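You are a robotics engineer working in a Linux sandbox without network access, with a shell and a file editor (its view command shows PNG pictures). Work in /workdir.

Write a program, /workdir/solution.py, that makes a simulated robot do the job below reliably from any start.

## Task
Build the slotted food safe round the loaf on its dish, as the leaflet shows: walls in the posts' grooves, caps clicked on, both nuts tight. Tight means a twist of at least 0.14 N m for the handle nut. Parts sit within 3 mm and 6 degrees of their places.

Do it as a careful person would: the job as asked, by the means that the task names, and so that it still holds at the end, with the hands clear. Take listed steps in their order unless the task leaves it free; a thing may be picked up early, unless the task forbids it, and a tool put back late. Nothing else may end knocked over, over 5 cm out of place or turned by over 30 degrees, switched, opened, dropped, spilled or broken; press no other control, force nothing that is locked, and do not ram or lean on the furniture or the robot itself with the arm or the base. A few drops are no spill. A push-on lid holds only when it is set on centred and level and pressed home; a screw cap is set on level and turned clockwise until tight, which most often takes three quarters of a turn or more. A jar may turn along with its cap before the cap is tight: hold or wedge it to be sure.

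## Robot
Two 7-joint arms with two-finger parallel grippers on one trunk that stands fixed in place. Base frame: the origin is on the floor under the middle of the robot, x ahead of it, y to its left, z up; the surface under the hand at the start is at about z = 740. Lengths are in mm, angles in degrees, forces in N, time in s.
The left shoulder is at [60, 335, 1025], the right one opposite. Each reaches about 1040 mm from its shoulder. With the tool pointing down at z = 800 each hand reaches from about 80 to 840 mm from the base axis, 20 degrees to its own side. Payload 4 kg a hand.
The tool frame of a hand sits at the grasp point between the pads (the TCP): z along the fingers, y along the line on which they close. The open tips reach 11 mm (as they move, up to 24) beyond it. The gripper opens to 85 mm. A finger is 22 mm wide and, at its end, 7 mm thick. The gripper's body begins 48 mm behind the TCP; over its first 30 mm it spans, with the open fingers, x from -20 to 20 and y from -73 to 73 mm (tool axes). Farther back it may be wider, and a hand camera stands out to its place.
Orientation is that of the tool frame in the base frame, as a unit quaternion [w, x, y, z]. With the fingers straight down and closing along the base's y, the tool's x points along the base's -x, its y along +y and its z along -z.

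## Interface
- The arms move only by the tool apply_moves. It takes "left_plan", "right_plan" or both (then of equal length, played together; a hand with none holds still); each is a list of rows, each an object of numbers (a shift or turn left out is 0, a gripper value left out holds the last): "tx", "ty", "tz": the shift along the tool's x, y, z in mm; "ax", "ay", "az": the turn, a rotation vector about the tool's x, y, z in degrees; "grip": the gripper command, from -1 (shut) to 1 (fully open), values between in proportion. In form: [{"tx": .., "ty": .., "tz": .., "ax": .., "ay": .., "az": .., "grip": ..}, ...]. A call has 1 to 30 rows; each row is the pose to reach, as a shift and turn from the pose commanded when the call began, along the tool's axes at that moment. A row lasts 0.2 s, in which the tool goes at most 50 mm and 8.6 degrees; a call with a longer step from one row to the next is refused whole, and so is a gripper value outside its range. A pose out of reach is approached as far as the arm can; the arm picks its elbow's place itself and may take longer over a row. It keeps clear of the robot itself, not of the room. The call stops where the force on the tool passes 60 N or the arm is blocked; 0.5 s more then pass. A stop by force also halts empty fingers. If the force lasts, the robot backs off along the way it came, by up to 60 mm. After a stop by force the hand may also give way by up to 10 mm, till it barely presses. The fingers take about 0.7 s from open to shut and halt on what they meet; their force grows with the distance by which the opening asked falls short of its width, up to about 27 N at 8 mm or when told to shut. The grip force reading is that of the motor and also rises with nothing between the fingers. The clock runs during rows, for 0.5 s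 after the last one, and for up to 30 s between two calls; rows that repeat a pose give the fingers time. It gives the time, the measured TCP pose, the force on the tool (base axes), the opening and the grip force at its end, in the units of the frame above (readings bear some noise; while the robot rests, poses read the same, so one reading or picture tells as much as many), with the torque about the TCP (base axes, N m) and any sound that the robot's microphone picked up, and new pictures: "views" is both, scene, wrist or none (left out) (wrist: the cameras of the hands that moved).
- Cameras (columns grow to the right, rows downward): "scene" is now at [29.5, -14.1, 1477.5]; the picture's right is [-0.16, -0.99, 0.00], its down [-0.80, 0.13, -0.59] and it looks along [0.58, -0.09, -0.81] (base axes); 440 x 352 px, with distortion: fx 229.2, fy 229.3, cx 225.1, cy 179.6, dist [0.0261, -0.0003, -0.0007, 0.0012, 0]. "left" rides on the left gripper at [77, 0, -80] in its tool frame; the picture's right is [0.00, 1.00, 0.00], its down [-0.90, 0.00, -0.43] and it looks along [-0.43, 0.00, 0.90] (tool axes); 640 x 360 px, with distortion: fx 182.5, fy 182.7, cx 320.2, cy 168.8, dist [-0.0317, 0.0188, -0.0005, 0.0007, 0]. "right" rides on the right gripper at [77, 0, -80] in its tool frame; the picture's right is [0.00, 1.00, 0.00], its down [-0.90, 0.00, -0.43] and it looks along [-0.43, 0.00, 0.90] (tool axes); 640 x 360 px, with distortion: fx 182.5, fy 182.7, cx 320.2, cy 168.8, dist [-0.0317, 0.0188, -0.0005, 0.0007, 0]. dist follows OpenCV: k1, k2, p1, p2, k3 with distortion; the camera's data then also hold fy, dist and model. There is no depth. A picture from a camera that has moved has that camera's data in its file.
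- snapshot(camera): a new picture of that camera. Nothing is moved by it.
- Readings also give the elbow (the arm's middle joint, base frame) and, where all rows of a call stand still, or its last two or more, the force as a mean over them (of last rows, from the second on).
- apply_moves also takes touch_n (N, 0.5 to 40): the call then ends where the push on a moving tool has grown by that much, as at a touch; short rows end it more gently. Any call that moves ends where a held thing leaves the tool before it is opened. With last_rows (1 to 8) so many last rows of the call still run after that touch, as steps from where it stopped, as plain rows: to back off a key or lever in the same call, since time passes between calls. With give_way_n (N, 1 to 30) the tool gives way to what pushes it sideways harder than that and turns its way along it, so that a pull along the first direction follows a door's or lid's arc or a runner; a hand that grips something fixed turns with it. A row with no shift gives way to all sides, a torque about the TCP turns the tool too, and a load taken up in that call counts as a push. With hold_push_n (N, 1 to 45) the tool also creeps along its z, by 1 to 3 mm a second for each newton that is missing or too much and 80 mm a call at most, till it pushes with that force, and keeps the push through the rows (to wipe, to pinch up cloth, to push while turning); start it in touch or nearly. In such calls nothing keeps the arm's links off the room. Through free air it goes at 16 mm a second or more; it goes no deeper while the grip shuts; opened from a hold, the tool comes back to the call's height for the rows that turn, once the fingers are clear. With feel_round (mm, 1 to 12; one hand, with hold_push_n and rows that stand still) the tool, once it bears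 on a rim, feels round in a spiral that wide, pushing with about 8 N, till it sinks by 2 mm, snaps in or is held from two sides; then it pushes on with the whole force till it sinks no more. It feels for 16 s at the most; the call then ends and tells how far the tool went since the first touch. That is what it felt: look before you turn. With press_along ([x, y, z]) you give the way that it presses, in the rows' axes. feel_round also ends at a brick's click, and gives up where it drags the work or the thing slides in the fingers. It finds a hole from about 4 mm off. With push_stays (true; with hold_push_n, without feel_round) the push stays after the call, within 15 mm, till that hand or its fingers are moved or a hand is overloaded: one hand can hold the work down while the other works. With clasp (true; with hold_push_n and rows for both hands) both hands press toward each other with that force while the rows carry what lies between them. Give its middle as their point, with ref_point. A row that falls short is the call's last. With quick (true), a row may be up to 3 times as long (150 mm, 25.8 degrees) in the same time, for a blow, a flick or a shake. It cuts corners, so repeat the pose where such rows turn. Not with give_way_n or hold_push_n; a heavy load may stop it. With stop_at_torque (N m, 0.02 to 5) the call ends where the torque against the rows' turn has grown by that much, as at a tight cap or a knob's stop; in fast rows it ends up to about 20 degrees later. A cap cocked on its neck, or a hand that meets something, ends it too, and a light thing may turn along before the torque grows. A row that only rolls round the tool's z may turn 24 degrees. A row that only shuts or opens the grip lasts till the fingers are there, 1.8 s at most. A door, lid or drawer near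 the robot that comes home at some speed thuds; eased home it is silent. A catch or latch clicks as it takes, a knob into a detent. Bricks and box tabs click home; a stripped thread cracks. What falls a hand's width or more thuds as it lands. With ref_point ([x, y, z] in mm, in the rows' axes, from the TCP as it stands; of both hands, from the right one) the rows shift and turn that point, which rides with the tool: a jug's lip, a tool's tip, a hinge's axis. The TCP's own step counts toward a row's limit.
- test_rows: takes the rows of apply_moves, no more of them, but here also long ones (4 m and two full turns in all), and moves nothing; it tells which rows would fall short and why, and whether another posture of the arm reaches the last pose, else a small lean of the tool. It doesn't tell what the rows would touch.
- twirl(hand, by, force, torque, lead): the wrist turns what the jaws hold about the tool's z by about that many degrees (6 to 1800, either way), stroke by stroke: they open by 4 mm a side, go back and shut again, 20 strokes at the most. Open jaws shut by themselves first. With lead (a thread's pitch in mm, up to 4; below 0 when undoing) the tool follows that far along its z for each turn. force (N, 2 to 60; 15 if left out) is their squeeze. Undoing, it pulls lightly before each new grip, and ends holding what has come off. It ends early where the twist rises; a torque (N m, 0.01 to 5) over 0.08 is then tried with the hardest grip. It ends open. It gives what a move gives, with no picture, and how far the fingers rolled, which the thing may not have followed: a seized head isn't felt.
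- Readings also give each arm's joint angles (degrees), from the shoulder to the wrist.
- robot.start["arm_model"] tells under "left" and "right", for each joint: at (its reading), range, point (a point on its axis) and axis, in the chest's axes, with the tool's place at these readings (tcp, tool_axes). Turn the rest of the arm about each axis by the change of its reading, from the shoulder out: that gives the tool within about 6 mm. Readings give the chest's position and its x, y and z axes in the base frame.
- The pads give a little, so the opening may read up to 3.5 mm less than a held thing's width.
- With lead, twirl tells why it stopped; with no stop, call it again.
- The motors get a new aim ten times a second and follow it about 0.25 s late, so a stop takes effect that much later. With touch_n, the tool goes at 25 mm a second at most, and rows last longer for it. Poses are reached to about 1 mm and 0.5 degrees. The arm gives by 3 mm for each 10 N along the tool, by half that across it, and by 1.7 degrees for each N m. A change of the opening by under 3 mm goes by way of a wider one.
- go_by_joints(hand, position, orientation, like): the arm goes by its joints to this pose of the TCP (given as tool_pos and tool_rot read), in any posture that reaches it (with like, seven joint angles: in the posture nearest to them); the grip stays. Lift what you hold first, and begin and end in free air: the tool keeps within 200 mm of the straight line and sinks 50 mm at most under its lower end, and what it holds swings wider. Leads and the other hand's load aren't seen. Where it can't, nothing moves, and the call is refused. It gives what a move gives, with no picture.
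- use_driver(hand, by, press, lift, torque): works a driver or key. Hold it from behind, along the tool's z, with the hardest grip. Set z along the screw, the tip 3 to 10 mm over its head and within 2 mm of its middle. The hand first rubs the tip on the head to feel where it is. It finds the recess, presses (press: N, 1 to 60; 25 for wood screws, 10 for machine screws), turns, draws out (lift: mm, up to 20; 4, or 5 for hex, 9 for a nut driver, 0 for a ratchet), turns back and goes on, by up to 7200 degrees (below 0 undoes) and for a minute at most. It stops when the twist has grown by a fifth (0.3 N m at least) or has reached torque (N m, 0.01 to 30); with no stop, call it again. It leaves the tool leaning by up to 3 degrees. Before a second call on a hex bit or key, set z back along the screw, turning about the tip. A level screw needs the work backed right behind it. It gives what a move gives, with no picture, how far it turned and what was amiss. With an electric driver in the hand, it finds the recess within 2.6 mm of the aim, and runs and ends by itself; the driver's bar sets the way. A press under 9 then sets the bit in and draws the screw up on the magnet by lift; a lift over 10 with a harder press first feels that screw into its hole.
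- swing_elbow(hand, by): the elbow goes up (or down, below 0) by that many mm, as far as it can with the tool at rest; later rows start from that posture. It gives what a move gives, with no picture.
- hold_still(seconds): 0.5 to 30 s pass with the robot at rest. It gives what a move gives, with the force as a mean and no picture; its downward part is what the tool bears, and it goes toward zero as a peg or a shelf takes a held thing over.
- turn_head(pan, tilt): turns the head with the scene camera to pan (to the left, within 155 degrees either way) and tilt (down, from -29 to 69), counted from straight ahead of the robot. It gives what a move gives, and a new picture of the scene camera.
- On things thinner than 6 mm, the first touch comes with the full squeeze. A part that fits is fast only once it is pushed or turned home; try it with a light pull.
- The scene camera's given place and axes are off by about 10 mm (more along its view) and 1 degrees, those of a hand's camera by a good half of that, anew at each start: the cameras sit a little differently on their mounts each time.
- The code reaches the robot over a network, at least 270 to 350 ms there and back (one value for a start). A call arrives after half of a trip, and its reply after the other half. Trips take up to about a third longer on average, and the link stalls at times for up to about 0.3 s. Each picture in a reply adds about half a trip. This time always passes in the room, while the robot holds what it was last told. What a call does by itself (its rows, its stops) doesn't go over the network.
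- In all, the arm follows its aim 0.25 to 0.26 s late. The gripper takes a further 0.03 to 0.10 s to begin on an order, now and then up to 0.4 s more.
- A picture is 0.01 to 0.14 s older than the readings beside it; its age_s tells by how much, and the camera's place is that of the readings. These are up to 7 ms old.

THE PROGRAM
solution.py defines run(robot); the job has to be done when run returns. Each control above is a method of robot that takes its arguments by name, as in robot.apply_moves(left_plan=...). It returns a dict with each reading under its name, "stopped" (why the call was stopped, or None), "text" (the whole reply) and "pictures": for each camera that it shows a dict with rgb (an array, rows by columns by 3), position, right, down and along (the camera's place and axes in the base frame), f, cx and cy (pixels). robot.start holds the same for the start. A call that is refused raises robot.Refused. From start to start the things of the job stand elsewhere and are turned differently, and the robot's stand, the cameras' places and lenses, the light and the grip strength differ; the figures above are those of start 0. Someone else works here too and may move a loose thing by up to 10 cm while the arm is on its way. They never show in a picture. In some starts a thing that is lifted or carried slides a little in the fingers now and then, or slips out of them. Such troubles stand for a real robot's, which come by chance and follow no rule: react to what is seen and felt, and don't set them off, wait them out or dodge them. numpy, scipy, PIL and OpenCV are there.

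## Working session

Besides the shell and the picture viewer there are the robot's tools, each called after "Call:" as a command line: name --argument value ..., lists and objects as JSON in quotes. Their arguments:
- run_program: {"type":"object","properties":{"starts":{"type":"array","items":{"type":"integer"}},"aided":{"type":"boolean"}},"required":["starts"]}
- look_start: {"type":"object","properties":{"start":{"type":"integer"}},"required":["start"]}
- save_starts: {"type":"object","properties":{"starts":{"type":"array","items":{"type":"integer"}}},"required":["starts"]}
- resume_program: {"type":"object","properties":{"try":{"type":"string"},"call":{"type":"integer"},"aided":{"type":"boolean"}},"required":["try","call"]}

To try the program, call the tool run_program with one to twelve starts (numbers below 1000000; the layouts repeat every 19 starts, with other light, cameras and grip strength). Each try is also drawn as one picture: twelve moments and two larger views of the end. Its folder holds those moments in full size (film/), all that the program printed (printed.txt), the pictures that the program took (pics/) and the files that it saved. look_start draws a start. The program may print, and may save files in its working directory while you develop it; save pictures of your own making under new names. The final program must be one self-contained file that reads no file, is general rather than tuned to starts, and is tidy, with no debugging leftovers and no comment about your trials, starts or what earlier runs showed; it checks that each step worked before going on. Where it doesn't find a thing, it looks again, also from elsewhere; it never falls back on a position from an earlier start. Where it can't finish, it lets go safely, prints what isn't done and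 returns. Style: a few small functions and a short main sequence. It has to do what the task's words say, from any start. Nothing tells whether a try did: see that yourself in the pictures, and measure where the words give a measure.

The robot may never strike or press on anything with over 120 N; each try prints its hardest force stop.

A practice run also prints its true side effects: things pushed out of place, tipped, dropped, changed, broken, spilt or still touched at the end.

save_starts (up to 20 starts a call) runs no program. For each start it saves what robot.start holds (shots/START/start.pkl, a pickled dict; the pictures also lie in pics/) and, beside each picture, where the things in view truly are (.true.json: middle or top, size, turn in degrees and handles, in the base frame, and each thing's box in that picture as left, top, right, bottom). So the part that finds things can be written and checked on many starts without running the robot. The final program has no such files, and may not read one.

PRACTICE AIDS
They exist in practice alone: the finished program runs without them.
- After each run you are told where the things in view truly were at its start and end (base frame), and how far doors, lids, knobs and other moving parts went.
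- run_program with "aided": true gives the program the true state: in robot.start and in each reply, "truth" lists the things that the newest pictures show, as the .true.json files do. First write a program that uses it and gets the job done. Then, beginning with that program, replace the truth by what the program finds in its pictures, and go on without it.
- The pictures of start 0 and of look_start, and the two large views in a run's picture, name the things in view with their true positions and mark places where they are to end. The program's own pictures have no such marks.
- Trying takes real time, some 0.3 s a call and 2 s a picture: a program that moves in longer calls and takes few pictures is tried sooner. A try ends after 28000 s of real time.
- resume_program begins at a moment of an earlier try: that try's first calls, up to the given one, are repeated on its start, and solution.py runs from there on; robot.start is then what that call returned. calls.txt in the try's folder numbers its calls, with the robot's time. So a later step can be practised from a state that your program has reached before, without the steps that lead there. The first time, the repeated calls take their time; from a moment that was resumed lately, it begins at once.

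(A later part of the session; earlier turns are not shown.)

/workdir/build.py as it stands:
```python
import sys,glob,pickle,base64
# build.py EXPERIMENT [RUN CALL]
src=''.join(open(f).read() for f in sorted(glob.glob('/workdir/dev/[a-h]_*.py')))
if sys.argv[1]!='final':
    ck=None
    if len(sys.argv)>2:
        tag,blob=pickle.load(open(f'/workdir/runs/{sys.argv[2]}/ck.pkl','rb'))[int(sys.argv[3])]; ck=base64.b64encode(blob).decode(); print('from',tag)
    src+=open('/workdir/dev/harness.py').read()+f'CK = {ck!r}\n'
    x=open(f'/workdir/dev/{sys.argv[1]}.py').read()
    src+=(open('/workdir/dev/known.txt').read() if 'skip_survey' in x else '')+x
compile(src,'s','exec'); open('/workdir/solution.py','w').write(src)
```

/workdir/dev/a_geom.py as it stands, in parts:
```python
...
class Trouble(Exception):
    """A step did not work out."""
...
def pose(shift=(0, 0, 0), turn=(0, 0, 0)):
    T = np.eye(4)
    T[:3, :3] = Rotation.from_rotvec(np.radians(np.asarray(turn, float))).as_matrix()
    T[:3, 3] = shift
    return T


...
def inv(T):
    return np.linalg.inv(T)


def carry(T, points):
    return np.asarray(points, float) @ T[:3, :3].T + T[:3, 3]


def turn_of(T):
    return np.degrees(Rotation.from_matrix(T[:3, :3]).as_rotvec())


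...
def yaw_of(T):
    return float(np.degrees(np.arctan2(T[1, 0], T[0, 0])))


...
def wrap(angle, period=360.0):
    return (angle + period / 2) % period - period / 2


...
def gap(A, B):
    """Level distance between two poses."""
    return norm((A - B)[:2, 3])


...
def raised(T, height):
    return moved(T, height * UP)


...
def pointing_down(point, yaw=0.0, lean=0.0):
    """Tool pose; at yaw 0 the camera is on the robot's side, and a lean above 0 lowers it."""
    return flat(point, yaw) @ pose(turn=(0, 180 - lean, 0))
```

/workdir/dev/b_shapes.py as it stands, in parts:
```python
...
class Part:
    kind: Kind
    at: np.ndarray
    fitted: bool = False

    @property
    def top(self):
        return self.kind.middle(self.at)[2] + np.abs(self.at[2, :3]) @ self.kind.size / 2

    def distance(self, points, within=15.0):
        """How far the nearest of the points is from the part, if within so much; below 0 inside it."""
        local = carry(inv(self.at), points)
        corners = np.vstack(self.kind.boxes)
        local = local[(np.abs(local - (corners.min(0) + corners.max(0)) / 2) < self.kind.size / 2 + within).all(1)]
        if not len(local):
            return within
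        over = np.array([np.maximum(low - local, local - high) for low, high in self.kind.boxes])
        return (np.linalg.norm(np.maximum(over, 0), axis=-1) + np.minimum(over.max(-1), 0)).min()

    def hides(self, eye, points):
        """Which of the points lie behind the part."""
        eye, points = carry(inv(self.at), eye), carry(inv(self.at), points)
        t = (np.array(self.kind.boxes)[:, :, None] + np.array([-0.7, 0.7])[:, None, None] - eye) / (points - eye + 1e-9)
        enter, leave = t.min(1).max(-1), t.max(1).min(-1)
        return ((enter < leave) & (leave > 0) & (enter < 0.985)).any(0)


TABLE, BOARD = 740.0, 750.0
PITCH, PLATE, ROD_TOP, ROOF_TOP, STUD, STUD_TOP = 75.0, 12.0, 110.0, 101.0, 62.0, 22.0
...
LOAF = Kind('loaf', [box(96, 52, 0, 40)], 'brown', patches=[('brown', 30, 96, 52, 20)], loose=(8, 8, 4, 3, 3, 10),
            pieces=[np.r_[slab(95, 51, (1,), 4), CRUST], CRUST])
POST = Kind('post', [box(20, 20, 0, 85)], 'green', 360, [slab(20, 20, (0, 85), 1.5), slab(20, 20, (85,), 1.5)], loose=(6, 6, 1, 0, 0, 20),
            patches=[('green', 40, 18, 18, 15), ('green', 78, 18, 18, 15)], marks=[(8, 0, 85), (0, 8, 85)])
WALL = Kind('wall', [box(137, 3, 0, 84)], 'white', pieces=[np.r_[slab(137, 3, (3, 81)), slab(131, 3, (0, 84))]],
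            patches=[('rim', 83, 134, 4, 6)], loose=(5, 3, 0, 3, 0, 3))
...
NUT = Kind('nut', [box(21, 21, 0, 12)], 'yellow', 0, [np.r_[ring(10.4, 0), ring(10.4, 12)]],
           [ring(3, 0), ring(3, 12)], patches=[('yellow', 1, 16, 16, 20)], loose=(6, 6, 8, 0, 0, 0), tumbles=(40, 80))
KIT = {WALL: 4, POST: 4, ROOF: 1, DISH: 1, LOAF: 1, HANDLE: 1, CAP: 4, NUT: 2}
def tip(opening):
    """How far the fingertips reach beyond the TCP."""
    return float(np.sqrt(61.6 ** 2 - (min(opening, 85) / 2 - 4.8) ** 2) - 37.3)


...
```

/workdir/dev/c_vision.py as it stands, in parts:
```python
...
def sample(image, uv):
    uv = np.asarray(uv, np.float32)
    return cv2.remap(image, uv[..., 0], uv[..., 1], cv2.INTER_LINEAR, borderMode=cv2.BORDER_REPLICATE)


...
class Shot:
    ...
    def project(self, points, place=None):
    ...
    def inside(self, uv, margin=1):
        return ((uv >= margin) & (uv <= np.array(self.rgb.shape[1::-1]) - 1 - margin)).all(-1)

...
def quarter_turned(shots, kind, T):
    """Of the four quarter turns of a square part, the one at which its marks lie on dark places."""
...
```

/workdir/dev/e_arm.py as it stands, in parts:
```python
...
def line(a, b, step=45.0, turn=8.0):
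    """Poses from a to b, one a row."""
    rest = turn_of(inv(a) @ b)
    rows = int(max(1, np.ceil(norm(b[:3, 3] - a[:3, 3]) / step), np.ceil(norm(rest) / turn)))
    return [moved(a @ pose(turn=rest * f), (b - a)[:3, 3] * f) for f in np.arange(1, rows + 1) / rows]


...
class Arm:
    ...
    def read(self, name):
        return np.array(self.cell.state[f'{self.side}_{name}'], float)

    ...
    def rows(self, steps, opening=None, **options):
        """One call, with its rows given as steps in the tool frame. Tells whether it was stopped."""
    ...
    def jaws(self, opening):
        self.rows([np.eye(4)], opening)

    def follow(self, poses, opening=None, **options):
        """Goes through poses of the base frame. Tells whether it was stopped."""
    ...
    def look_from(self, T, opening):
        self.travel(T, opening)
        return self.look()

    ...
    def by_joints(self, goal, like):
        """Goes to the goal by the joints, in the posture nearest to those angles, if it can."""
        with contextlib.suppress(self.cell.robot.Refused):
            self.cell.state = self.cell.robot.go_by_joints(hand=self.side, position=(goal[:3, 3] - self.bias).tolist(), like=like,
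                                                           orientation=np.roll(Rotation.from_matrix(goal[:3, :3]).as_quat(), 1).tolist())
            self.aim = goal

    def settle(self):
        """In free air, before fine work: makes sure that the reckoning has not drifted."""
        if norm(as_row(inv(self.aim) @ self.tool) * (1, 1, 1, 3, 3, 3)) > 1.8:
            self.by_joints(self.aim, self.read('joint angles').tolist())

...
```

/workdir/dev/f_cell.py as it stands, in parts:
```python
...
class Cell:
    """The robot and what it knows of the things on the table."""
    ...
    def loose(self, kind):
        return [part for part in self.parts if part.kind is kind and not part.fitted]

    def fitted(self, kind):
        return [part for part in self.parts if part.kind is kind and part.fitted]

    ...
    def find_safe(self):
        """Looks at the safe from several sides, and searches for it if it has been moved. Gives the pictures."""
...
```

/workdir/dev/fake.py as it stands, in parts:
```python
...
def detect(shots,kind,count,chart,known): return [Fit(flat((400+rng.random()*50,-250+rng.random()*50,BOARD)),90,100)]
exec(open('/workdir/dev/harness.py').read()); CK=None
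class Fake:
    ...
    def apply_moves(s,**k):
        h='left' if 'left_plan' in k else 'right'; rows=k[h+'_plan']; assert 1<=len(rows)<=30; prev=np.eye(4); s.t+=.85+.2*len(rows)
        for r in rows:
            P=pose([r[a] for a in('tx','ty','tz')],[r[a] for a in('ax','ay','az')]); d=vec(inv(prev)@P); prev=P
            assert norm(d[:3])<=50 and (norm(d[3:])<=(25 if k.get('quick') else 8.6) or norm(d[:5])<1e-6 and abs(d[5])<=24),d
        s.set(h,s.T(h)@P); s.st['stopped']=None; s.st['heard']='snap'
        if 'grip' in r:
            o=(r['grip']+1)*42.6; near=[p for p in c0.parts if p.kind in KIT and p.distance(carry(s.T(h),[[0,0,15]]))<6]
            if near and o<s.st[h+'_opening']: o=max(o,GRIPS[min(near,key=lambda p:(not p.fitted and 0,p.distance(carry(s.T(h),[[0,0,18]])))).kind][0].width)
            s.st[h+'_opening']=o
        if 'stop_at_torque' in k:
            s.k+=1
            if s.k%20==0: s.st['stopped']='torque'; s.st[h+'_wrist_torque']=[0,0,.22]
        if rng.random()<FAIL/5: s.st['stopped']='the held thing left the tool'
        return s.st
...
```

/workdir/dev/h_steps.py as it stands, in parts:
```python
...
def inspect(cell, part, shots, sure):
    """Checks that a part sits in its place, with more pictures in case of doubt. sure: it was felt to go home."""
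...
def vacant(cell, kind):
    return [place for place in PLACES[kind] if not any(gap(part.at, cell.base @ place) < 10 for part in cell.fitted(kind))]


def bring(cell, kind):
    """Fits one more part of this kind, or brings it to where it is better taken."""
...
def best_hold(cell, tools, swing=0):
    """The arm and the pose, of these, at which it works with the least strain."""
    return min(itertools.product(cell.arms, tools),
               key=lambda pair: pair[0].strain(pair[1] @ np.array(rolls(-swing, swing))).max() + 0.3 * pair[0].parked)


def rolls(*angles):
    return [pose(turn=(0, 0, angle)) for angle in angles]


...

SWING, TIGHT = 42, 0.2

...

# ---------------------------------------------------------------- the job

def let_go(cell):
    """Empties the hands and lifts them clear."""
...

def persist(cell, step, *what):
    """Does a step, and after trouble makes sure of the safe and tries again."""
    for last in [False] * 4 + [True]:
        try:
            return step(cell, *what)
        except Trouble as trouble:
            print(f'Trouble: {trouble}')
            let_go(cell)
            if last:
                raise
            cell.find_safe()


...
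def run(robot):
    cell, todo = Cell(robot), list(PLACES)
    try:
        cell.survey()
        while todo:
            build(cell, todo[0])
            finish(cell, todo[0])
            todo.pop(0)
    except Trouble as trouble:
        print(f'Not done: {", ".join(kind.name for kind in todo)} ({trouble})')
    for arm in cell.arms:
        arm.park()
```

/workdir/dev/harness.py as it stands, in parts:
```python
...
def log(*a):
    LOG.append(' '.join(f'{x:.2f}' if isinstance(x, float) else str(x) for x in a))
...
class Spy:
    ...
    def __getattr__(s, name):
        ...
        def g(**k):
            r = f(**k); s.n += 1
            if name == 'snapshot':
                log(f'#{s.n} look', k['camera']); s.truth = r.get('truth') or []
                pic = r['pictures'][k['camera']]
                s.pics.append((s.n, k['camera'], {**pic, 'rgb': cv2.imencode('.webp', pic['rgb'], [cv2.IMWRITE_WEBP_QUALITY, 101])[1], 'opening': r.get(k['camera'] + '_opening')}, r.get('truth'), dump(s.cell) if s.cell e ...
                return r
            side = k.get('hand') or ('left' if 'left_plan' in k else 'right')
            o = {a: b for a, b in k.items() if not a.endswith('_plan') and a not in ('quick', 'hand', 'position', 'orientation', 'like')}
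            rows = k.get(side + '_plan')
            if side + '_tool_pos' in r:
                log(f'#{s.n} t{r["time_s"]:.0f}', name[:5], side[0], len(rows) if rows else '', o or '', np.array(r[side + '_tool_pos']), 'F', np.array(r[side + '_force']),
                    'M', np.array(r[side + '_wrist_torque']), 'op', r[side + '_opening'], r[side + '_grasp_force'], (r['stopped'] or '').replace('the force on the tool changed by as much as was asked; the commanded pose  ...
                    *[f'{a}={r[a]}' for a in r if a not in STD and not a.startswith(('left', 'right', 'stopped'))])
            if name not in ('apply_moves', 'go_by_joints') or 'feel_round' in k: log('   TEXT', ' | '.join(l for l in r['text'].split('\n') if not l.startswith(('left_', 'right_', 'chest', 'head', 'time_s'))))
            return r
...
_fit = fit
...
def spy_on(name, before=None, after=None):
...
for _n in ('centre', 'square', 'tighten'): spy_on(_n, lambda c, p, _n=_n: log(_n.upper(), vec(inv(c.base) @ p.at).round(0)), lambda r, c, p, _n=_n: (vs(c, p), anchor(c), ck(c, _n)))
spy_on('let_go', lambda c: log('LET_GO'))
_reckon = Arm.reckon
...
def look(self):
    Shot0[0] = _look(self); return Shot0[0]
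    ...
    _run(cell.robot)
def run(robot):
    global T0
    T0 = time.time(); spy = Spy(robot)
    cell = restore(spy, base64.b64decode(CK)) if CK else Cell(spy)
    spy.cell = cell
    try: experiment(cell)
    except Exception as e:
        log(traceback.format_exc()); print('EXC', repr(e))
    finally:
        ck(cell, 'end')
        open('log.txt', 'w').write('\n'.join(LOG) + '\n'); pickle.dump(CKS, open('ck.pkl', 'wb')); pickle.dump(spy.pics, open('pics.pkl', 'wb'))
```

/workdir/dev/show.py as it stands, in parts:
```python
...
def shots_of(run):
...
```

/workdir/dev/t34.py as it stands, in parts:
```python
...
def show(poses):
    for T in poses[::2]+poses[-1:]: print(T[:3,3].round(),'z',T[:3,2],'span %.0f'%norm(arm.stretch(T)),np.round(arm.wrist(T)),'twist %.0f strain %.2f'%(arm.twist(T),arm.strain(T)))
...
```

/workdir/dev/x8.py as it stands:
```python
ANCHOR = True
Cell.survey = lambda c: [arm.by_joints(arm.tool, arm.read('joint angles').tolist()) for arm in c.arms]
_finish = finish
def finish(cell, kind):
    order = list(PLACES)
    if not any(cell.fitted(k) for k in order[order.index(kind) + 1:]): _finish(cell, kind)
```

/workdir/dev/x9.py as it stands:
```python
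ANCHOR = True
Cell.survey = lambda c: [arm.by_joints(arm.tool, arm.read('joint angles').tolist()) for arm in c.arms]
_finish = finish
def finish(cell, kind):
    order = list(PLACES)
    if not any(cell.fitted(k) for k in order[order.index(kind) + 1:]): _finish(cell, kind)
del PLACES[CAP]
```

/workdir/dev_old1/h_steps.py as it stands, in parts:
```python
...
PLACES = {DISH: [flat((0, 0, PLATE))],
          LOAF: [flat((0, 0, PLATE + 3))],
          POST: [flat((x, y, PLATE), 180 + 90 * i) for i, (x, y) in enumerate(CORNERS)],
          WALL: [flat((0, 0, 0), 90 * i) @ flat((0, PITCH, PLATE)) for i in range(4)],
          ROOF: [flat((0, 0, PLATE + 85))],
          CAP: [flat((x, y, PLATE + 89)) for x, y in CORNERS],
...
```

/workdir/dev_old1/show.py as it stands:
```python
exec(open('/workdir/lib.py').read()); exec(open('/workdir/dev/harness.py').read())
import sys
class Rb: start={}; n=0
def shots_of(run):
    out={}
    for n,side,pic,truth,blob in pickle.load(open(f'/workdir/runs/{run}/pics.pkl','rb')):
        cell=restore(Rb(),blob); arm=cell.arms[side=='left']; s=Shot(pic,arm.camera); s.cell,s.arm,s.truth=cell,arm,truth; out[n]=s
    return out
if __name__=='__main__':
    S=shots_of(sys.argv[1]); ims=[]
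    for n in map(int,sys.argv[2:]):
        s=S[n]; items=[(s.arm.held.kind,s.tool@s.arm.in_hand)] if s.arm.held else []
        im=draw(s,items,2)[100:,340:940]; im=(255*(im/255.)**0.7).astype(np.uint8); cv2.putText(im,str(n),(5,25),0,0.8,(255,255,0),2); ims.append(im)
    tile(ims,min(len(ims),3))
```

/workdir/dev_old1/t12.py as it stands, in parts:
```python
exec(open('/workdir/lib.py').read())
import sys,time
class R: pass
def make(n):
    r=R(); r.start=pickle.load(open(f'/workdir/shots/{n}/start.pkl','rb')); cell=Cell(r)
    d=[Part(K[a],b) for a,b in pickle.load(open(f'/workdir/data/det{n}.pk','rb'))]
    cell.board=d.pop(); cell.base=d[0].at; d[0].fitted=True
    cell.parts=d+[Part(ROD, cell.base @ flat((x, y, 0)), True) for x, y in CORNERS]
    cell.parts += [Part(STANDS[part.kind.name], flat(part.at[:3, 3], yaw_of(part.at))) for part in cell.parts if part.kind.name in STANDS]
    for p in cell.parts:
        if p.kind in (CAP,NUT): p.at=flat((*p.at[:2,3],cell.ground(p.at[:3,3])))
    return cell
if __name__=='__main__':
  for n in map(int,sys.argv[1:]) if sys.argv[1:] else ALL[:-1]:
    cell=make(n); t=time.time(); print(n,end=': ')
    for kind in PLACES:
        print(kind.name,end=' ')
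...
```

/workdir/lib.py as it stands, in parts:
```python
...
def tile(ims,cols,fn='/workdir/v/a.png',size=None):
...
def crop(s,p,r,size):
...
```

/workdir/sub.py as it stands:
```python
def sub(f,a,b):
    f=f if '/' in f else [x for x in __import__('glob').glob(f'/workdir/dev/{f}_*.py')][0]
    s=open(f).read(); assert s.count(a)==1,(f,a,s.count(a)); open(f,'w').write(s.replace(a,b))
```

```bash
cd /workdir && grep -c crack runs/023_start120/log.txt; grep -o 'heard=.*' runs/023_start120/log.txt | cut -c1-20 | sort | uniq -c; grep 'JOINTS' runs/023_start120/log.txt | sed 's/.*JOINTS//' | sed -n '40p;100p;150p;300p'
cat > /tmp/e.py <<'E'
from sub import sub
s=open('/workdir/dev/h_steps.py').read()
a=s.index('SWING, TIGHT =');  b=s.index('# ---------------------------------------------------------------- the job')
sub('h',s[a:b],'''SWING, LOBE, TIGHT = 42, 45, 0.22


def roll_of(arm, hold):
    return turn_of(inv(hold) @ arm.aim)[2]


def stroke(arm, hold, rows):
    """Goes back with open fingers and turns the nut on with a light grip. Tells whether it resisted."""
    arm.rows(rolls(*np.linspace(0, -SWING - roll_of(arm, hold), 5)), 30)
    return arm.rows(rolls(*np.linspace(0, 2 * SWING, rows + 1)), 17, stop_at_torque=0.1)


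def wrench(arm, hold):
    """Turns the nut on in small steps with the hardest grip, pressing the safe onto the board. Tells whether it got tight."""
    if roll_of(arm, hold) > 0:
        arm.rows(rolls(0, -LOBE / 2, -LOBE), 30)
    arm.jaws(0)
    arm.rows([pose((0, 0, 4))])
    twists = [0, 0]
    while min(twists[-2:]) < TIGHT and roll_of(arm, hold) < SWING and len(twists) < 30:
        arm.rows(rolls(*[0 if twists[-1] >= TIGHT else 1 if twists[-1] > TIGHT / 2 else 3] * 3))
        twists.append(arm.read('wrist_torque')[2])
    arm.follow([arm.aim, raised(arm.aim, (hold - arm.aim)[2, 3])], 30)
    return min(twists[-2:]) >= TIGHT


def tighten(cell, nut):
    """Turns a nut down stroke by stroke till it is tight."""
    holds = [cell.base @ pointing_down((*(inv(cell.base) @ nut.at)[:2, 3], ROOF_TOP + 8.5 + tip(20)), yaw) for yaw in (0, 180)]
    arm, hold = best_hold(cell, holds, SWING)
    place = inv(cell.base) @ hold
    inspect(cell, nut, [arm.look_from(raised(hold, 45), 30)], True)
    hold = cell.base @ place
    arm.settle()
    if arm.follow(line(arm.aim, hold, 5) + [hold], touch_n=6):
        raise Trouble('the fingers met something at the nut')
    tight = any(stroke(arm, hold, 4 if count < 21 else 8) and wrench(arm, hold) for count in range(34))
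    arm.follow([arm.aim] + line(arm.aim, raised(arm.aim, 45), 15), 30)
    nut.at = raised(nut.at, BOARD + ROOF_TOP + 6 - nut.at[2, 3])
    inspect(cell, nut, [arm.look()], False)
    if not tight:
        raise Trouble('a nut does not get tight')


''')
s=open('/workdir/dev/h_steps.py').read()
a=s.index('def persist(');  b=s.index('def run(robot)')
sub('h',s[a:b],'''FINISH = {LOAF: (centre, LOAF), WALL: (square, POST), NUT: (tighten, NUT)}


def build(cell, kind):
    """Fits all parts of a kind and does the work that follows. After trouble it makes sure of the safe and goes on."""
    finish, what = FINISH.get(kind, (None, None))
    for _ in range(3 * KIT[kind] + 10):
        unfinished = [part for part in cell.fitted(what) if not part.finished]
        try:
            if vacant(cell, kind):
                bring(cell, kind)
            elif unfinished:
                finish(cell, unfinished[0])
                unfinished[0].finished = True
            else:
                return
        except Trouble as trouble:
            print(f'Trouble: {trouble}')
            let_go(cell)
            cell.find_safe()
    raise Trouble(f'too many attempts at the {kind.name}')


''')
sub('h','''            build(cell, todo[0])
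            finish(cell, todo[0])
''','''            build(cell, todo[0])
''')
sub('b','''    fitted: bool = False
''','''    fitted: bool = False
    finished: bool = False
''')
h='/workdir/dev/harness.py'
sub(h,"spy_on('let_go', lambda c: log('LET_GO'))","""FINISH = {k: (globals()[f.__name__], w) for k, (f, w) in FINISH.items()}
TROUBLES, LIMIT = [], [4, 2200]
def lg(c):
    log('LET_GO'); TROUBLES.append(1)
    if len(TROUBLES) >= LIMIT[0]: raise RuntimeError('enough troubles')
spy_on('let_go', lg)""")
sub(h,"            r = f(**k); s.n += 1\n","            r = f(**k); s.n += 1\n            if r.get('time_s', 0) - s.r.start['time_s'] > LIMIT[1]: raise RuntimeError('too long')\n")
sub('/workdir/dev/fake.py',"        if rng.random()<FAIL/5","        if len(rows)==3 and 'grip' not in r: s.st[h+'_wrist_torque']=[0,0,rng.random()*.5]\n        if rng.random()<FAIL/5")
sub('/workdir/dev/fake.py',"CK=None","CK=None; LIMIT[:]=99,9999")
open('/workdir/dev/x8.py','w').write('''ANCHOR = True
Cell.survey = lambda c: [arm.by_joints(arm.tool, arm.read('joint angles').tolist()) for arm in c.arms]
_build = build
def build(cell, kind):
    order = list(PLACES)
    if not any(cell.fitted(k) for k in order[order.index(kind) + 1:]): _build(cell, kind)
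''')
E
PYTHONPATH=/workdir python3 /tmp/e.py; python3 dev/fake.py 6 2>&1 | tail -3; cp dev/x8.py dev/x9.py; echo "del PLACES[CAP]; LIMIT[:] = 2, 520" >> dev/x9.py; python3 build.py x9 023_start120 299
```

```text
0
 [-11.  73. -92.  77.  74.  96.  42.] model [  0.  61. 267.] short False
 [-11.  71. -89.  78.  73.  94.  62.] model [  2.  60. 285.] short False
t 928.8000000000029 calls 442 pics 84 cpu 35.67449267
from nut
```

```bash
cd /workdir && for r in 020 021 022 023; do tail -1 runs/${r}_start120/log.txt; done; sed -n '132p;231p' runs/020_start120/calls.txt
```

```text
== CK 348 end wall 1069 cpu 37
== CK 408 end wall 705 cpu 52
== CK 338 end wall 505 cpu 13
== CK 1213 end wall 3721 cpu 17
132 322.7 s go_by_joints
231 570.2 s go_by_joints
```

```bash
cd /workdir && python3 build.py x9 020_start120 231
```

```text
from roof
```

Call:
resume_program --try "020_start120" --call 231 --aided true

```text
start 120: the program ran to its end; ended at 1089 s after 251 calls; force stops 0; side effects: none; picture: runs/024_start120/film.png
truly, at the start (base frame, mm): cake dish middle [397.0, -270.0, 758.0], turned -86.0 degrees; carrot cake loaf middle [480.0, -486.0, 770.0], turned 47.0 degrees; corner post middle [387.0, 30.0, 792.0], turned -90.0 degrees; corner post middle [387.0, -28.0, 792.0], turned -180.0 degrees; corner post middle [387.0, -86.0, 792.0], turned 90.0 degrees; corner post middle [387.0, -144.0, 792.0], turned 0.0 degrees; slotted wall middle [369.0, 270.0, 792.0], turned -90.0 degrees; slotted wall middle [414.0, 270.0, 792.0], turned -90.0 degrees; slotted wall middle [459.0, 270.0, 792.0], turned -90.0 degrees; slotted wall middle [504.0, 270.0, 792.0], turned -90.0 degrees; slotted roof middle [587.0, -305.0, 761.0], turned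 -87.0 degrees; bow handle middle [542.0, 69.0, 776.0], turned -9.0 degrees; rod cap middle [721.0, 374.0, 748.0], turned 81.0 degrees; rod cap middle [721.0, 198.0, 748.0], turned 130.0 degrees; rod cap middle [477.0, 402.0, 748.0], turned 154.0 degrees; rod cap middle [358.0, 73.0, 758.0], turned -35.0 degrees
truly, at the end (base frame, mm): cake dish middle [573.0, -70.0, 770.0], turned -91.0 degrees; carrot cake loaf middle [574.0, -69.0, 786.0], turned -91.0 degrees; corner post middle [499.0, 7.0, 804.0], turned -89.0 degrees; corner post middle [647.0, -146.0, 804.0], turned 88.0 degrees; corner post middle [649.0, 5.0, 804.0], turned 179.0 degrees; corner post middle [497.0, -144.0, 804.0], turned -1.0 degrees; slotted wall middle [648.0, -70.0, 804.0], turned -91.0 degrees; slotted wall middle [572.0, -145.0, 804.0], turned 179.0 degrees; slotted wall middle [574.0, 6.0, 804.0], turned -1.0 degrees; slotted wall middle [498.0, -69.0, 804.0], turned -91.0 degrees; slotted roof middle [574.0, -69.0, 858.0], turned -91.0 degrees; bow handle middle [574.0, -70.0, 877.0], turned 89.0 degrees; rod cap middle [721.0, 374.0, 748.0], turned 81.0 degrees; rod cap middle [721.0, 198.0, 748.0], turned 130.0 degrees; rod cap middle [477.0, 402.0, 748.0], turned 154.0 degrees; handle nut middle [575.0, -7.0, 866.0], turned -179.0 degrees
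EXC RuntimeError('too long')
```

```bash
cd /workdir; sed -n '/TIGHTEN/,$p' runs/024_start120/log.txt | grep -v -E "apply . 5 .* op (29|30)\.|look" | grep -v -E "apply . 5 .'stop_at_torque': 0.1. [^s]*(JOINTS.*)?$" | sed -e "s/{'stop_at_torque': //" -e 's/  */ /g' -e 's/stopped in row \([0-9]*\) ([a-z]* hand): /@\1 /' -e 's/JOINTS.*//' | cut -c1-130 | head -90
```

```text
TIGHTEN [-62. 0. 113. 0. 0. 180.]
 fit roof share 0.99 192 shift [-0.1 -0. -0. ] turn [ 0. 0. -0.1] at [573.2 -71.1 847. ] yaw -90.62
 fit nut share 0.95 41 shift [-0. 0.1 -0.2] turn [-0. -0. -0.2] at [ 572.5 -133. 862.5] yaw -90.77
#301 t733 apply r 11 {'touch_n': 6} [ 571.9 -134. 882.4] F [-0.1 -0.1 0.4] M [-0.04 0.01 0.01] op 29.60 0.10 e [-0.1 -1.1 -0.9] 0.
#345 t843 apply r 9 0.1} [ 571.1 -132.3 882.9] F [-0.6 -2.4 -0.1] M [-0.06 0. -0.01] op 22.10 13.50 e [-0.9 0.6 -0.4] 0.3
#347 t849 apply r 9 0.1} [ 571.6 -132.4 882.4] F [ 0.6 -0.4 0.6] M [-0.02 0. 0.02] op 21.50 13.60 e [-0.4 0.5 -0.9] 0.1
#349 t854 apply r 9 0.1} [ 571.9 -132.1 883. ] F [-1.8 0. -0.2] M [-0.03 0. 0.01] op 21.00 13.10 e [-0.1 0.8 -0.3] 0.2
#351 t860 apply r 9 0.1} [ 571. -132.7 882.6] F [ 0. -1. 0.1] M [ 0.05 -0.02 -0.02] op 20.10 10.30 e [-1. 0.2 -0.7] 0.2
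#353 t866 apply r 9 0.1} [ 571.5 -132.3 882.7] F [ 0.9 -1.2 -0.3] M [-0.02 -0.04 -0.09] op 20.50 12.80 @9 the torque grew by the a
#354 t868 apply r 3 [ 571.1 -132.7 883.5] F [ 0.9 -0.6 -0.1] M [-0.01 0.01 -0.01] op 30.00 0.10 e [-0.4 -0.4 0.8] 0.4 
#355 t869 apply r 1 [ 570.8 -132.3 883. ] F [0.1 0.6 0. ] M [0.03 0.01 0.05] op 20.30 23.50 e [-0.7 0. 0.3] 0.2 
#356 t870 apply r 1 [ 570.8 -132.3 883. ] F [-1.3 -0.9 6.8] M [-0.02 0.07 0.01] op 20.30 22.70 e [-0.7 0. 4.3] 0.2 
#357 t872 apply r 3 [ 571.4 -131.9 883.1] F [-0.9 -1. 7.4] M [-0.04 0.08 0.14] op 20.30 22.80 e [-0.1 0.4 4.4] 0.6 
#358 t873 apply r 3 [ 571.4 -131.9 883.1] F [-2. -1.3 6.1] M [-0.04 0.11 0.14] op 20.30 22.90 e [-0.1 0.4 4.4] 0.4 
#359 t875 apply r 3 [ 571.4 -131.9 883. ] F [ 0.9 -1.7 6.3] M [-0.02 0.11 0.14] op 20.30 22.70 e [-0.1 0.4 4.3] 0.3 
#360 t876 apply r 3 [ 571.3 -131.8 883. ] F [ 0.2 -1.4 6.3] M [-0.05 0.07 0.14] op 20.30 22.80 e [-0.2 0.5 4.3] 0.5 
#361 t878 apply r 3 [ 571.4 -131.9 883. ] F [-0.5 -2. 7.2] M [-0.03 0.05 0.18] op 20.30 22.00 e [-0.1 0.4 4.3] 0.3 
#362 t879 apply r 3 [ 571.4 -131.9 883. ] F [-1.1 -1.4 7.7] M [-0.01 0.07 0.15] op 20.30 22.50 e [-0.1 0.4 4.3] 0.5 
#363 t880 apply r 3 [ 571.3 -131.8 882.9] F [ 1. -0.7 6.4] M [-0.03 0.07 0.15] op 20.30 22.20 e [-0.2 0.5 4.2] 0.6 
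#364 t882 apply r 3 [ 571.3 -131.8 882.9] F [-1.5 -3. 7. ] M [-0.02 0.1 0.19] op 20.30 22.80 e [-0.2 0.5 4.2] 0.4 
#365 t884 apply r 3 [ 571.5 -131.7 882.9] F [-1.3 -3.1 7.7] M [-0.03 -0.09 0.19] op 20.30 22.80 e [-0. 0.6 4.2] 0.6 
#366 t885 apply r 3 [ 571.4 -131.8 882.9] F [-0.4 -0.7 8.5] M [-0.03 0.1 0.18] op 20.30 22.80 e [-0.1 0.5 4.2] 0.4 
#367 t886 apply r 3 [ 571.4 -131.8 882.9] F [-0.9 -0.6 7.2] M [-0.05 0.12 0.25] op 20.30 23.40 e [-0.1 0.5 4.2] 0.5 
#368 t888 apply r 3 [ 571.4 -131.8 882.8] F [-0.2 -1.2 6.9] M [0.01 0.12 0.12] op 20.30 22.60 e [-0.1 0.5 4.1] 0.3 
#369 t890 apply r 3 [ 571.4 -131.7 882.8] F [-0.8 -1.4 6.8] M [-0.01 0.11 0.26] op 20.30 22.90 e [-0.1 0.6 4.1] 0.7 
#370 t891 apply r 3 [ 571.5 -131.7 882.8] F [-2.2 -1.1 6.9] M [-0.01 0.11 0.12] op 20.30 22.70 e [-0. 0.6 4.1] 0.5 
#371 t892 apply r 3 [ 571.4 -131.7 882.8] F [-1.2 -1.9 5.8] M [-0.02 0.1 0.25] op 20.30 23.20 e [-0.1 0.6 4.1] 0.6 
#372 t894 apply r 3 [ 571.5 -131.7 882.8] F [-1.7 -0.9 7. ] M [0.01 0.16 0.09] op 20.30 22.90 e [-0. 0.6 4.1] 0.4 
#373 t895 apply r 3 [ 571.5 -131.8 882.8] F [-0.1 -0.9 6.5] M [0. 0.12 0.21] op 20.30 22.60 e [-0. 0.5 4.1] 0.6 
#374 t897 apply r 3 [ 571.5 -131.7 882.7] F [-1. -1.9 7. ] M [0. 0.13 0.28] op 20.30 23.00 e [-0. 0.6 4. ] 0.7 
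#375 t898 apply r 3 [ 571.5 -131.7 882.7] F [-1.4 -1.2 6.6] M [0.05 0.05 0.19] op 20.30 23.40 e [-0. 0.6 4. ] 0.5 
#376 t900 apply r 3 [ 571.5 -131.7 882.7] F [-0.9 -1.1 5.9] M [-0.02 0.1 0.29] op 20.90 22.70 e [-0. 0.6 4. ] 0.6 
#377 t901 apply r 3 [ 571.5 -131.7 882.7] F [-2. -1.8 5.2] M [-0.07 0.05 0.18] op 20.90 23.10 e [-0. 0.6 4. ] 0.3 
#378 t903 apply r 3 [ 571.5 -131.7 882.7] F [-1.7 -0.9 5. ] M [0. 0.09 0.27] op 20.90 22.70 e [-0. 0.6 4. ] 0.8 
#379 t904 apply r 3 [ 571.5 -131.7 882.7] F [-2.3 -1.8 4.9] M [0.03 0.07 0.14] op 20.90 22.70 e [-0. 0.6 4. ] 0.6 
#380 t906 apply r 3 [ 571.4 -131.7 882.7] F [-1.4 0.7 7.4] M [-0.02 0.05 0.31] op 20.90 22.40 e [-0.1 0.6 4. ] 0.7 
#381 t907 apply r 3 [ 571.5 -131.7 882.7] F [-0.5 0.1 7.3] M [-0.01 0.1 0.18] op 20.90 22.80 e [-0. 0.6 4. ] 0.4 
#382 t909 apply r 3 [ 571.5 -131.7 882.6] F [-1.6 -1.3 7. ] M [0.07 0.04 0.27] op 20.90 22.90 e [-0. 0.6 3.9] 0.6 
#383 t910 apply r 3 [ 571.5 -131.7 882.6] F [-2.7 -0.9 6.1] M [-0.05 0.13 0.1 ] op 20.90 23.00 e [-0. 0.6 3.9] 0.4 
#384 t912 apply r 3 [ 571.4 -131.5 882.3] F [ 0. -1.6 6.7] M [-0.02 0.02 0.26] op 21.20 22.40 e [-0.1 0.8 3.6] 0.8 
#385 t914 apply r 2 [ 571.5 -132.4 883.5] F [ 0.8 0.6 -0.8] M [ 0.01 -0.02 0. ] op 30.00 0.00 e [-0. -0.1 0.2] 0.3 
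#387 t917 apply r 9 0.1} [ 571.4 -132.4 883.8] F [ 0.6 0.3 -0.1] M [-0.01 0.04 -0.02] op 21.60 13.50 @3 the torque grew by the amo
#388 t918 apply r 1 [ 571.5 -132.3 883.8] F [ 0.1 0.6 -0.6] M [-0.02 -0.01 0.03] op 21.60 22.20 e [0.1 0.1 0. ] 0.3 
#389 t919 apply r 1 [ 571.5 -132.3 883.8] F [-1.6 -0.9 7. ] M [-0.03 0.05 0.08] op 21.60 22.60 e [0.1 0.1 4. ] 0.3 
#390 t921 apply r 3 [ 571.6 -132. 883.7] F [-0.6 -0.8 6. ] M [0. 0.01 0.22] op 21.60 22.30 e [0.2 0.4 3.9] 0.9 
#391 t922 apply r 3 [ 571.6 -132. 883.7] F [-1.3 -0.8 6.6] M [-0.05 0.03 0.18] op 21.60 22.60 e [0.2 0.4 3.9] 0.9 
#392 t924 apply r 3 [ 571.6 -132. 883.6] F [-1.6 -1.2 5.4] M [-0.1 0.11 0.2 ] op 21.60 22.70 e [0.2 0.4 3.8] 0.6 
#393 t925 apply r 3 [ 571.6 -132. 883.5] F [-0.8 -1.6 5.2] M [0. 0.05 0.2 ] op 21.60 23.10 e [0.2 0.4 3.7] 0.7 
#394 t927 apply r 3 [ 571.5 -132. 883.5] F [-0.1 1.1 4.1] M [-0.01 0.06 0.19] op 21.60 22.70 e [0.1 0.4 3.7] 0.8 
#395 t928 apply r 3 [ 571.4 -132.1 883.4] F [0.7 1.8 5. ] M [ 0.05 -0.01 0.18] op 21.60 22.80 e [0. 0.3 3.6] 0.9 
#396 t930 apply r 3 [ 571.4 -132.1 883.4] F [-0.5 1.5 4.5] M [ 0.04 -0.04 0.19] op 21.80 22.80 e [0. 0.3 3.6] 0.8 
#397 t931 apply r 3 [ 571.3 -132.1 883.3] F [-0.2 -0.3 4.9] M [-0.04 0.14 0.16] op 21.80 23.00 e [-0.1 0.3 3.5] 1.0 
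#398 t933 apply r 3 [ 571.4 -132.1 883.2] F [0.3 0.1 3.9] M [-0.06 -0.02 0.16] op 21.80 22.50 e [0. 0.3 3.4] 0.7 
#399 t934 apply r 3 [ 571.4 -132.2 883.1] F [-0.2 0.1 4.4] M [-0.08 0.11 0.14] op 21.80 22.80 e [0. 0.2 3.3] 1.0 
#400 t936 apply r 3 [ 571.4 -132. 883. ] F [-1. -0.7 6.5] M [0.02 0.01 0.18] op 21.80 22.90 e [0. 0.4 3.2] 0.8 
#401 t937 apply r 3 [ 571.5 -132. 883. ] F [-1.4 -1.9 5. ] M [-0.07 0.11 0.17] op 21.80 22.50 e [0.1 0.4 3.2] 0.7 
#402 t939 apply r 3 [ 571.6 -131.9 883.1] F [-2.4 -0.3 5.1] M [-0.06 0.14 0.18] op 21.80 23.00 e [0.2 0.5 3.3] 1.0 
#403 t940 apply r 3 [ 571.7 -132.1 883. ] F [-2.1 0.7 5.5] M [0.01 0.05 0.18] op 21.80 22.80 e [0.3 0.3 3.2] 0.8 
#404 t942 apply r 3 [ 571.6 -132.1 883. ] F [-0.7 1.6 5.7] M [0. 0.03 0.16] op 21.80 22.80 e [0.2 0.3 3.2] 0.7 
#405 t943 apply r 3 [ 571.6 -132.2 883. ] F [-0.3 1. 3.4] M [0.03 0.04 0.14] op 21.80 22.80 e [0.2 0.2 3.2] 0.7 
#406 t944 apply r 3 [ 571.6 -132.2 882.9] F [-1.5 -0.3 4.6] M [0.07 0.02 0.15] op 21.80 22.30 e [0.2 0.2 3.1] 0.8 
#407 t946 apply r 3 [ 571.6 -132.2 882.8] F [-0.8 -0.8 5.7] M [-0.05 0.03 0.1 ] op 21.80 22.80 e [0.2 0.2 3. ] 0.6 
#408 t948 apply r 3 [ 571.2 -132.1 882.7] F [0.5 0.3 3.4] M [-0.02 -0.05 0.08] op 21.50 22.70 e [-0.2 0.3 2.9] 0.7 
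#409 t949 apply r 3 [ 571.3 -131.7 882.6] F [-1.1 -1.9 3.4] M [-0.05 -0.04 0.11] op 21.50 22.50 e [-0.1 0.7 2.8] 0.5 
#410 t950 apply r 3 [ 571.3 -131.5 882.3] F [-0.4 -0.8 3.3] M [0. 0.01 0.09] op 21.20 22.00 e [-0.1 0.9 2.5] 0.6 
#411 t952 apply r 3 [ 571.3 -131.4 882.2] F [-1.3 -1.4 6.2] M [0.01 0.01 0.03] op 21.20 21.10 e [-0.1 1. 2.4] 0.6 
#412 t953 apply r 3 [ 571.3 -131.3 882. ] F [-0.5 -0.1 3.5] M [0.03 0.04 0. ] op 21.00 20.50 e [-0.1 1.1 2.2] 0.4 
#413 t955 apply r 3 [ 571.2 -131.3 881.9] F [0.8 0.3 3.2] M [ 0.04 -0.01 0.18] op 20.40 20.20 e [-0.2 1.1 2.1] 0.6 
#414 t956 apply r 3 [ 571.1 -131.3 881.9] F [0.8 0.8 3.2] M [0.07 0.04 0.18] op 20.40 19.70 e [-0.3 1.1 2.1] 0.9 
#415 t958 apply r 3 [ 571.1 -131.2 881.9] F [ 0.1 -0.4 4.3] M [-0.02 0.07 0.18] op 20.40 20.00 e [-0.3 1.2 2.1] 1.0 
#416 t959 apply r 3 [ 571.1 -131. 881.9] F [-1. -0.3 3.9] M [-0.1 0.02 0.3 ] op 20.40 20.00 e [-0.3 1.4 2.1] 1.0 
#417 t961 apply r 3 [ 571.1 -131. 881.9] F [-0.6 -1.2 3.5] M [0.09 0.05 0.14] op 20.40 20.10 e [-0.3 1.4 2.1] 0.8 
#418 t963 apply r 2 [ 571.8 -132.6 882.9] F [-0.4 1.2 0. ] M [ 0. 0.02 -0.01] op 29.60 0.10 e [ 0.4 -0.2 -0.4] 0.4 
#420 t966 apply r 9 0.1} [ 571.6 -132.9 883.2] F [-0.5 -0.2 -0.3] M [ 0.04 -0.1 0.03] op 21.30 14.30 @3 the torque grew by the amo
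#421 t968 apply r 1 [ 571.6 -132.8 883.2] F [-0.2 0.2 1.1] M [-0.02 0.03 0.01] op 21.30 22.00 e [0. 0.1 0. ] 0.0 
#422 t969 apply r 1 [ 571.6 -132.8 883.2] F [-1.2 -0.3 7.6] M [-0.01 0.04 0.05] op 21.30 22.40 e [-0. 0.1 4. ] 0.0 
#423 t970 apply r 3 [ 571.6 -132.6 883.1] F [-0.4 0.3 6. ] M [ 0.01 -0.01 0.25] op 21.30 22.60 e [-0. 0.3 3.9] 0.4 
#424 t972 apply r 3 [ 571.7 -132.6 883.1] F [-0.6 0.5 6.9] M [0.03 0.14 0.13] op 21.30 22.60 e [0.1 0.3 3.9] 0.3 
#425 t973 apply r 3 [ 571.6 -132.6 883. ] F [-0.4 -0.3 5.9] M [-0.01 0.06 0.23] op 21.60 22.40 e [-0. 0.3 3.8] 0.5 
#426 t975 apply r 3 [ 571.7 -132.5 883. ] F [-0.5 -1.5 6.9] M [-0.08 0.09 0.08] op 21.60 22.60 e [0.1 0.4 3.8] 0.4 
#427 t976 apply r 3 [ 571.7 -132.6 882.8] F [-2.1 -1.7 6.4] M [-0.02 -0.03 0.25] op 21.60 23.30 e [0.1 0.3 3.6] 0.3 
#428 t978 apply r 3 [ 571.8 -132.6 882.8] F [-1.5 -1. 6.1] M [-0.06 0.17 0.08] op 21.60 23.20 e [0.2 0.3 3.6] 0.1 
#429 t979 apply r 3 [ 571.7 -132.5 882.6] F [-1.4 -1.7 7.1] M [ 0. -0.03 0.2 ] op 21.60 23.10 e [0.1 0.4 3.4] 0.5 
#430 t981 apply r 3 [ 571.6 -132.7 882.5] F [-0.2 0.4 5.4] M [ 0. -0.02 0.21] op 22.10 22.60 e [-0. 0.2 3.3] 0.4 
#431 t982 apply r 3 [ 571.3 -132.6 882.4] F [-1. 0.7 4.8] M [0.03 0. 0.09] op 22.10 23.00 e [-0.3 0.3 3.2] 0.2 
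#432 t984 apply r 3 [ 571.8 -132.6 882.2] F [0.2 0.2 4.6] M [ 0.02 -0.01 0.18] op 22.10 22.60 e [0.2 0.3 3. ] 0.6 
#433 t985 apply r 3 [ 571.7 -132.5 882.2] F [-0.1 1.1 2.8] M [ 0. -0.03 0.18] op 22.10 22.90 e [0.1 0.4 3. ] 0.3 
#434 t987 apply r 3 [ 571.7 -132.5 882.2] F [-1. 0.2 3.8] M [-0.01 0.03 0.2 ] op 22.10 22.60 e [0.1 0.4 3. ] 0.3 
#435 t988 apply r 3 [ 571.6 -132.5 882.1] F [-0.3 0. 5.3] M [-0.02 0.01 0.17] op 22.10 22.50 e [-0. 0.4 2.9] 0.1 
#436 t990 apply r 3 [ 572. -132.4 882.1] F [-2.2 -1.5 6.1] M [0. 0.06 0.18] op 22.10 22.90 e [0.4 0.5 2.9] 0.4 
```

```bash
cd /workdir && grep -E '^== CK' runs/024_start120/log.txt; grep -E '^#(250|264|279|297|298|481) ' runs/024_start120/log.txt | cut -c1-30; grep -c crack runs/024_start120/log.txt
cat > /tmp/e.py <<'E'
from sub import sub
sub('h','''    twists = [0, 0]
    while min(twists[-2:]) < TIGHT and roll_of(arm, hold) < SWING and len(twists) < 30:
        arm.rows(rolls(*[0 if twists[-1] >= TIGHT else 1 if twists[-1] > TIGHT / 2 else 3] * 3))
        twists.append(arm.read('wrist_torque')[2])
    arm.follow([arm.aim, raised(arm.aim, (hold - arm.aim)[2, 3])], 30)
    return min(twists[-2:]) >= TIGHT
''','''    proofs = 0
    for _ in range(int((SWING - roll_of(arm, hold)) / 4)):
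        if proofs < 2:
            arm.rows(rolls(2, 4))
            proofs += arm.read('wrist_torque')[2] >= TIGHT
    arm.follow([arm.aim, raised(arm.aim, (hold - arm.aim)[2, 3])], 30)
    return proofs >= 2
''')
sub('h','42, 45, 0.22','42, 45, 0.21')
sub('/workdir/dev/fake.py',"len(rows)==3 and","len(rows)==2 and")
E
PYTHONPATH=/workdir python3 /tmp/e.py; for r in 016_start120 014_start14 020_start120; do grep -E '^== CK' runs/$r/log.txt | tail -25 | awk '{printf "%s:%s:%s ",$3,$4,$6}'; echo; done; tail -1 runs/014_start14/calls.txt
```

```text
== CK 250 handle wall 77 cpu 2
== CK 265 nut wall 131 cpu 5
== CK 280 nut wall 191 cpu 8
== CK 298 nut wall 261 cpu 10
== CK 452 tighten wall 1129 cpu 12
== CK 482 end wall 1325 cpu 12
#250 t613 go_by l   [568.7 -72
#264 look left
#279 t683 apply l 4  [591.6 14
#297 look right
#298 t727 go_by r   [ 572.1 -1
#481 t1087 apply r 5 {'stop_at
0
44:dish:135 64:loaf:195 80:centre:236 94:post:304 106:post:352 119:post:409 132:post:459 197:wall:780 226:wall:937 372:end:1381 
27:survey:77 39:dish:123 54:loaf:175 69:post:242 83:post:294 97:post:357 112:post:420 124:wall:468 136:wall:519 149:wall:583 161:wall:630 175:roof:679 191:cap:775 207:cap:863 224:cap:967 239:cap:1042 251:handle:1080 260:nut:wall 278:nut:1209 288:nut:wall 327:nut:1619 327:end:1619 
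150:wall:72 165:wall:135 181:wall:221 200:wall:312 204:square:322 207:square:331 210:square:339 214:square:355 231:roof:419 348:end:1069 
327 838.5 s go_by_joints
```

```bash
cd /workdir && cat > dev/t36.py <<'E'
exec(open('/workdir/dev/show.py').read().split("if __name__")[0])
ims=[]
for run in ('011_start10','014_start14','016_start120'):
    try: S=shots_of(run)
    except Exception as e: print(run,e); continue
    for n,s in S.items():
        if s.arm.held: continue
        for p in s.cell.loose(POST):
            if gap(p.at,s.tool)<170 and s.inside(s.project(carry(p.at,POST.marks)),10).all():
                F=_fit([s],POST,p.at,(3,3,.3,0,0,10))
                pits = cv2.morphologyEx(np.log(s.rgb[..., 1] + 20), cv2.MORPH_BLACKHAT, np.ones((9, 9)))
                d=sample(pits,s.project(carry(F.at,[(8,0,85),(0,8,85),(-8,0,85),(0,-8,85)]))[None])[0]
                ok=abs(wrap(yaw_of(quarter_turned([s],POST,F.at))-yaw_of(p.at)))<45
                print(run,n,round(gap(p.at,s.tool)),round(F.share,2),d.round(2),ok)
                if gap(p.at,s.tool)<70: ims.append(crop(s,carry(F.at,(0,0,75)),30,150))
tile(ims[:30],10)
E
python3 dev/t36.py; grep -h -B12 -E '^   off' runs/01[46]_*/log.txt runs/02[0-4]_*/log.txt | grep -E 'fit (dish|loaf|post|wall|cap|nut|handle)' | awk '{k[$2]=k[$2]" "$4} END{for(i in k) print i,k[i]}'
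```

```text
011_start10 29 129 0.73 [0.96 0.07 0.03 0.  ] True
014_start14 [Errno 2] No such file or directory: '/workdir/runs/014_start14/pics.pkl'
016_start120 29 127 0.74 [0.82 0.16 0.   0.01] True
016_start120 43 150 0.95 [1.49 1.06 0.01 0.01] True
016_start120 43 146 0.77 [0.95 1.42 0.01 0.01] True
016_start120 82 2 0.86 [0.82 0.56 0.07 0.02] True
016_start120 82 58 0.82 [0.4  0.63 0.01 0.  ] True
016_start120 93 113 0.75 [0.03 0.62 0.01 0.06] True
016_start120 93 142 0.92 [0.84 0.05 0.   0.01] True
016_start120 96 114 0.84 [0.58 0.94 0.02 0.07] True
016_start120 96 2 0.85 [0.03 0.78 0.11 0.27] False
016_start120 96 56 0.72 [0.53 0.   0.   0.08] False
016_start120 108 3 0.81 [0.78 0.68 0.   0.  ] True
016_start120 108 56 0.93 [0.   0.93 0.   0.05] False
016_start120 118 124 0.95 [0.06 0.   0.02 0.04] False
016_start120 121 4 0.89 [0.44 0.58 0.   0.  ] True
cap  0.74 0.61 0.64 1.00 0.56 0.73 0.91 0.00 0.00 0.87 0.94
dish  0.88 0.92
nut  0.80 0.81 0.77 0.82 0.77
loaf  0.52 0.58 0.60 0.62
wall  0.84 0.88 0.47 0.83 0.99 1.00 0.98 0.90 0.75 0.69 0.74 0.75 0.75 0.70 0.90 0.88 0.92 1.00
handle  0.63 0.63 0.64 0.65 0.71
post  0.76 0.78 0.84 0.82 0.51 0.54 0.82
```

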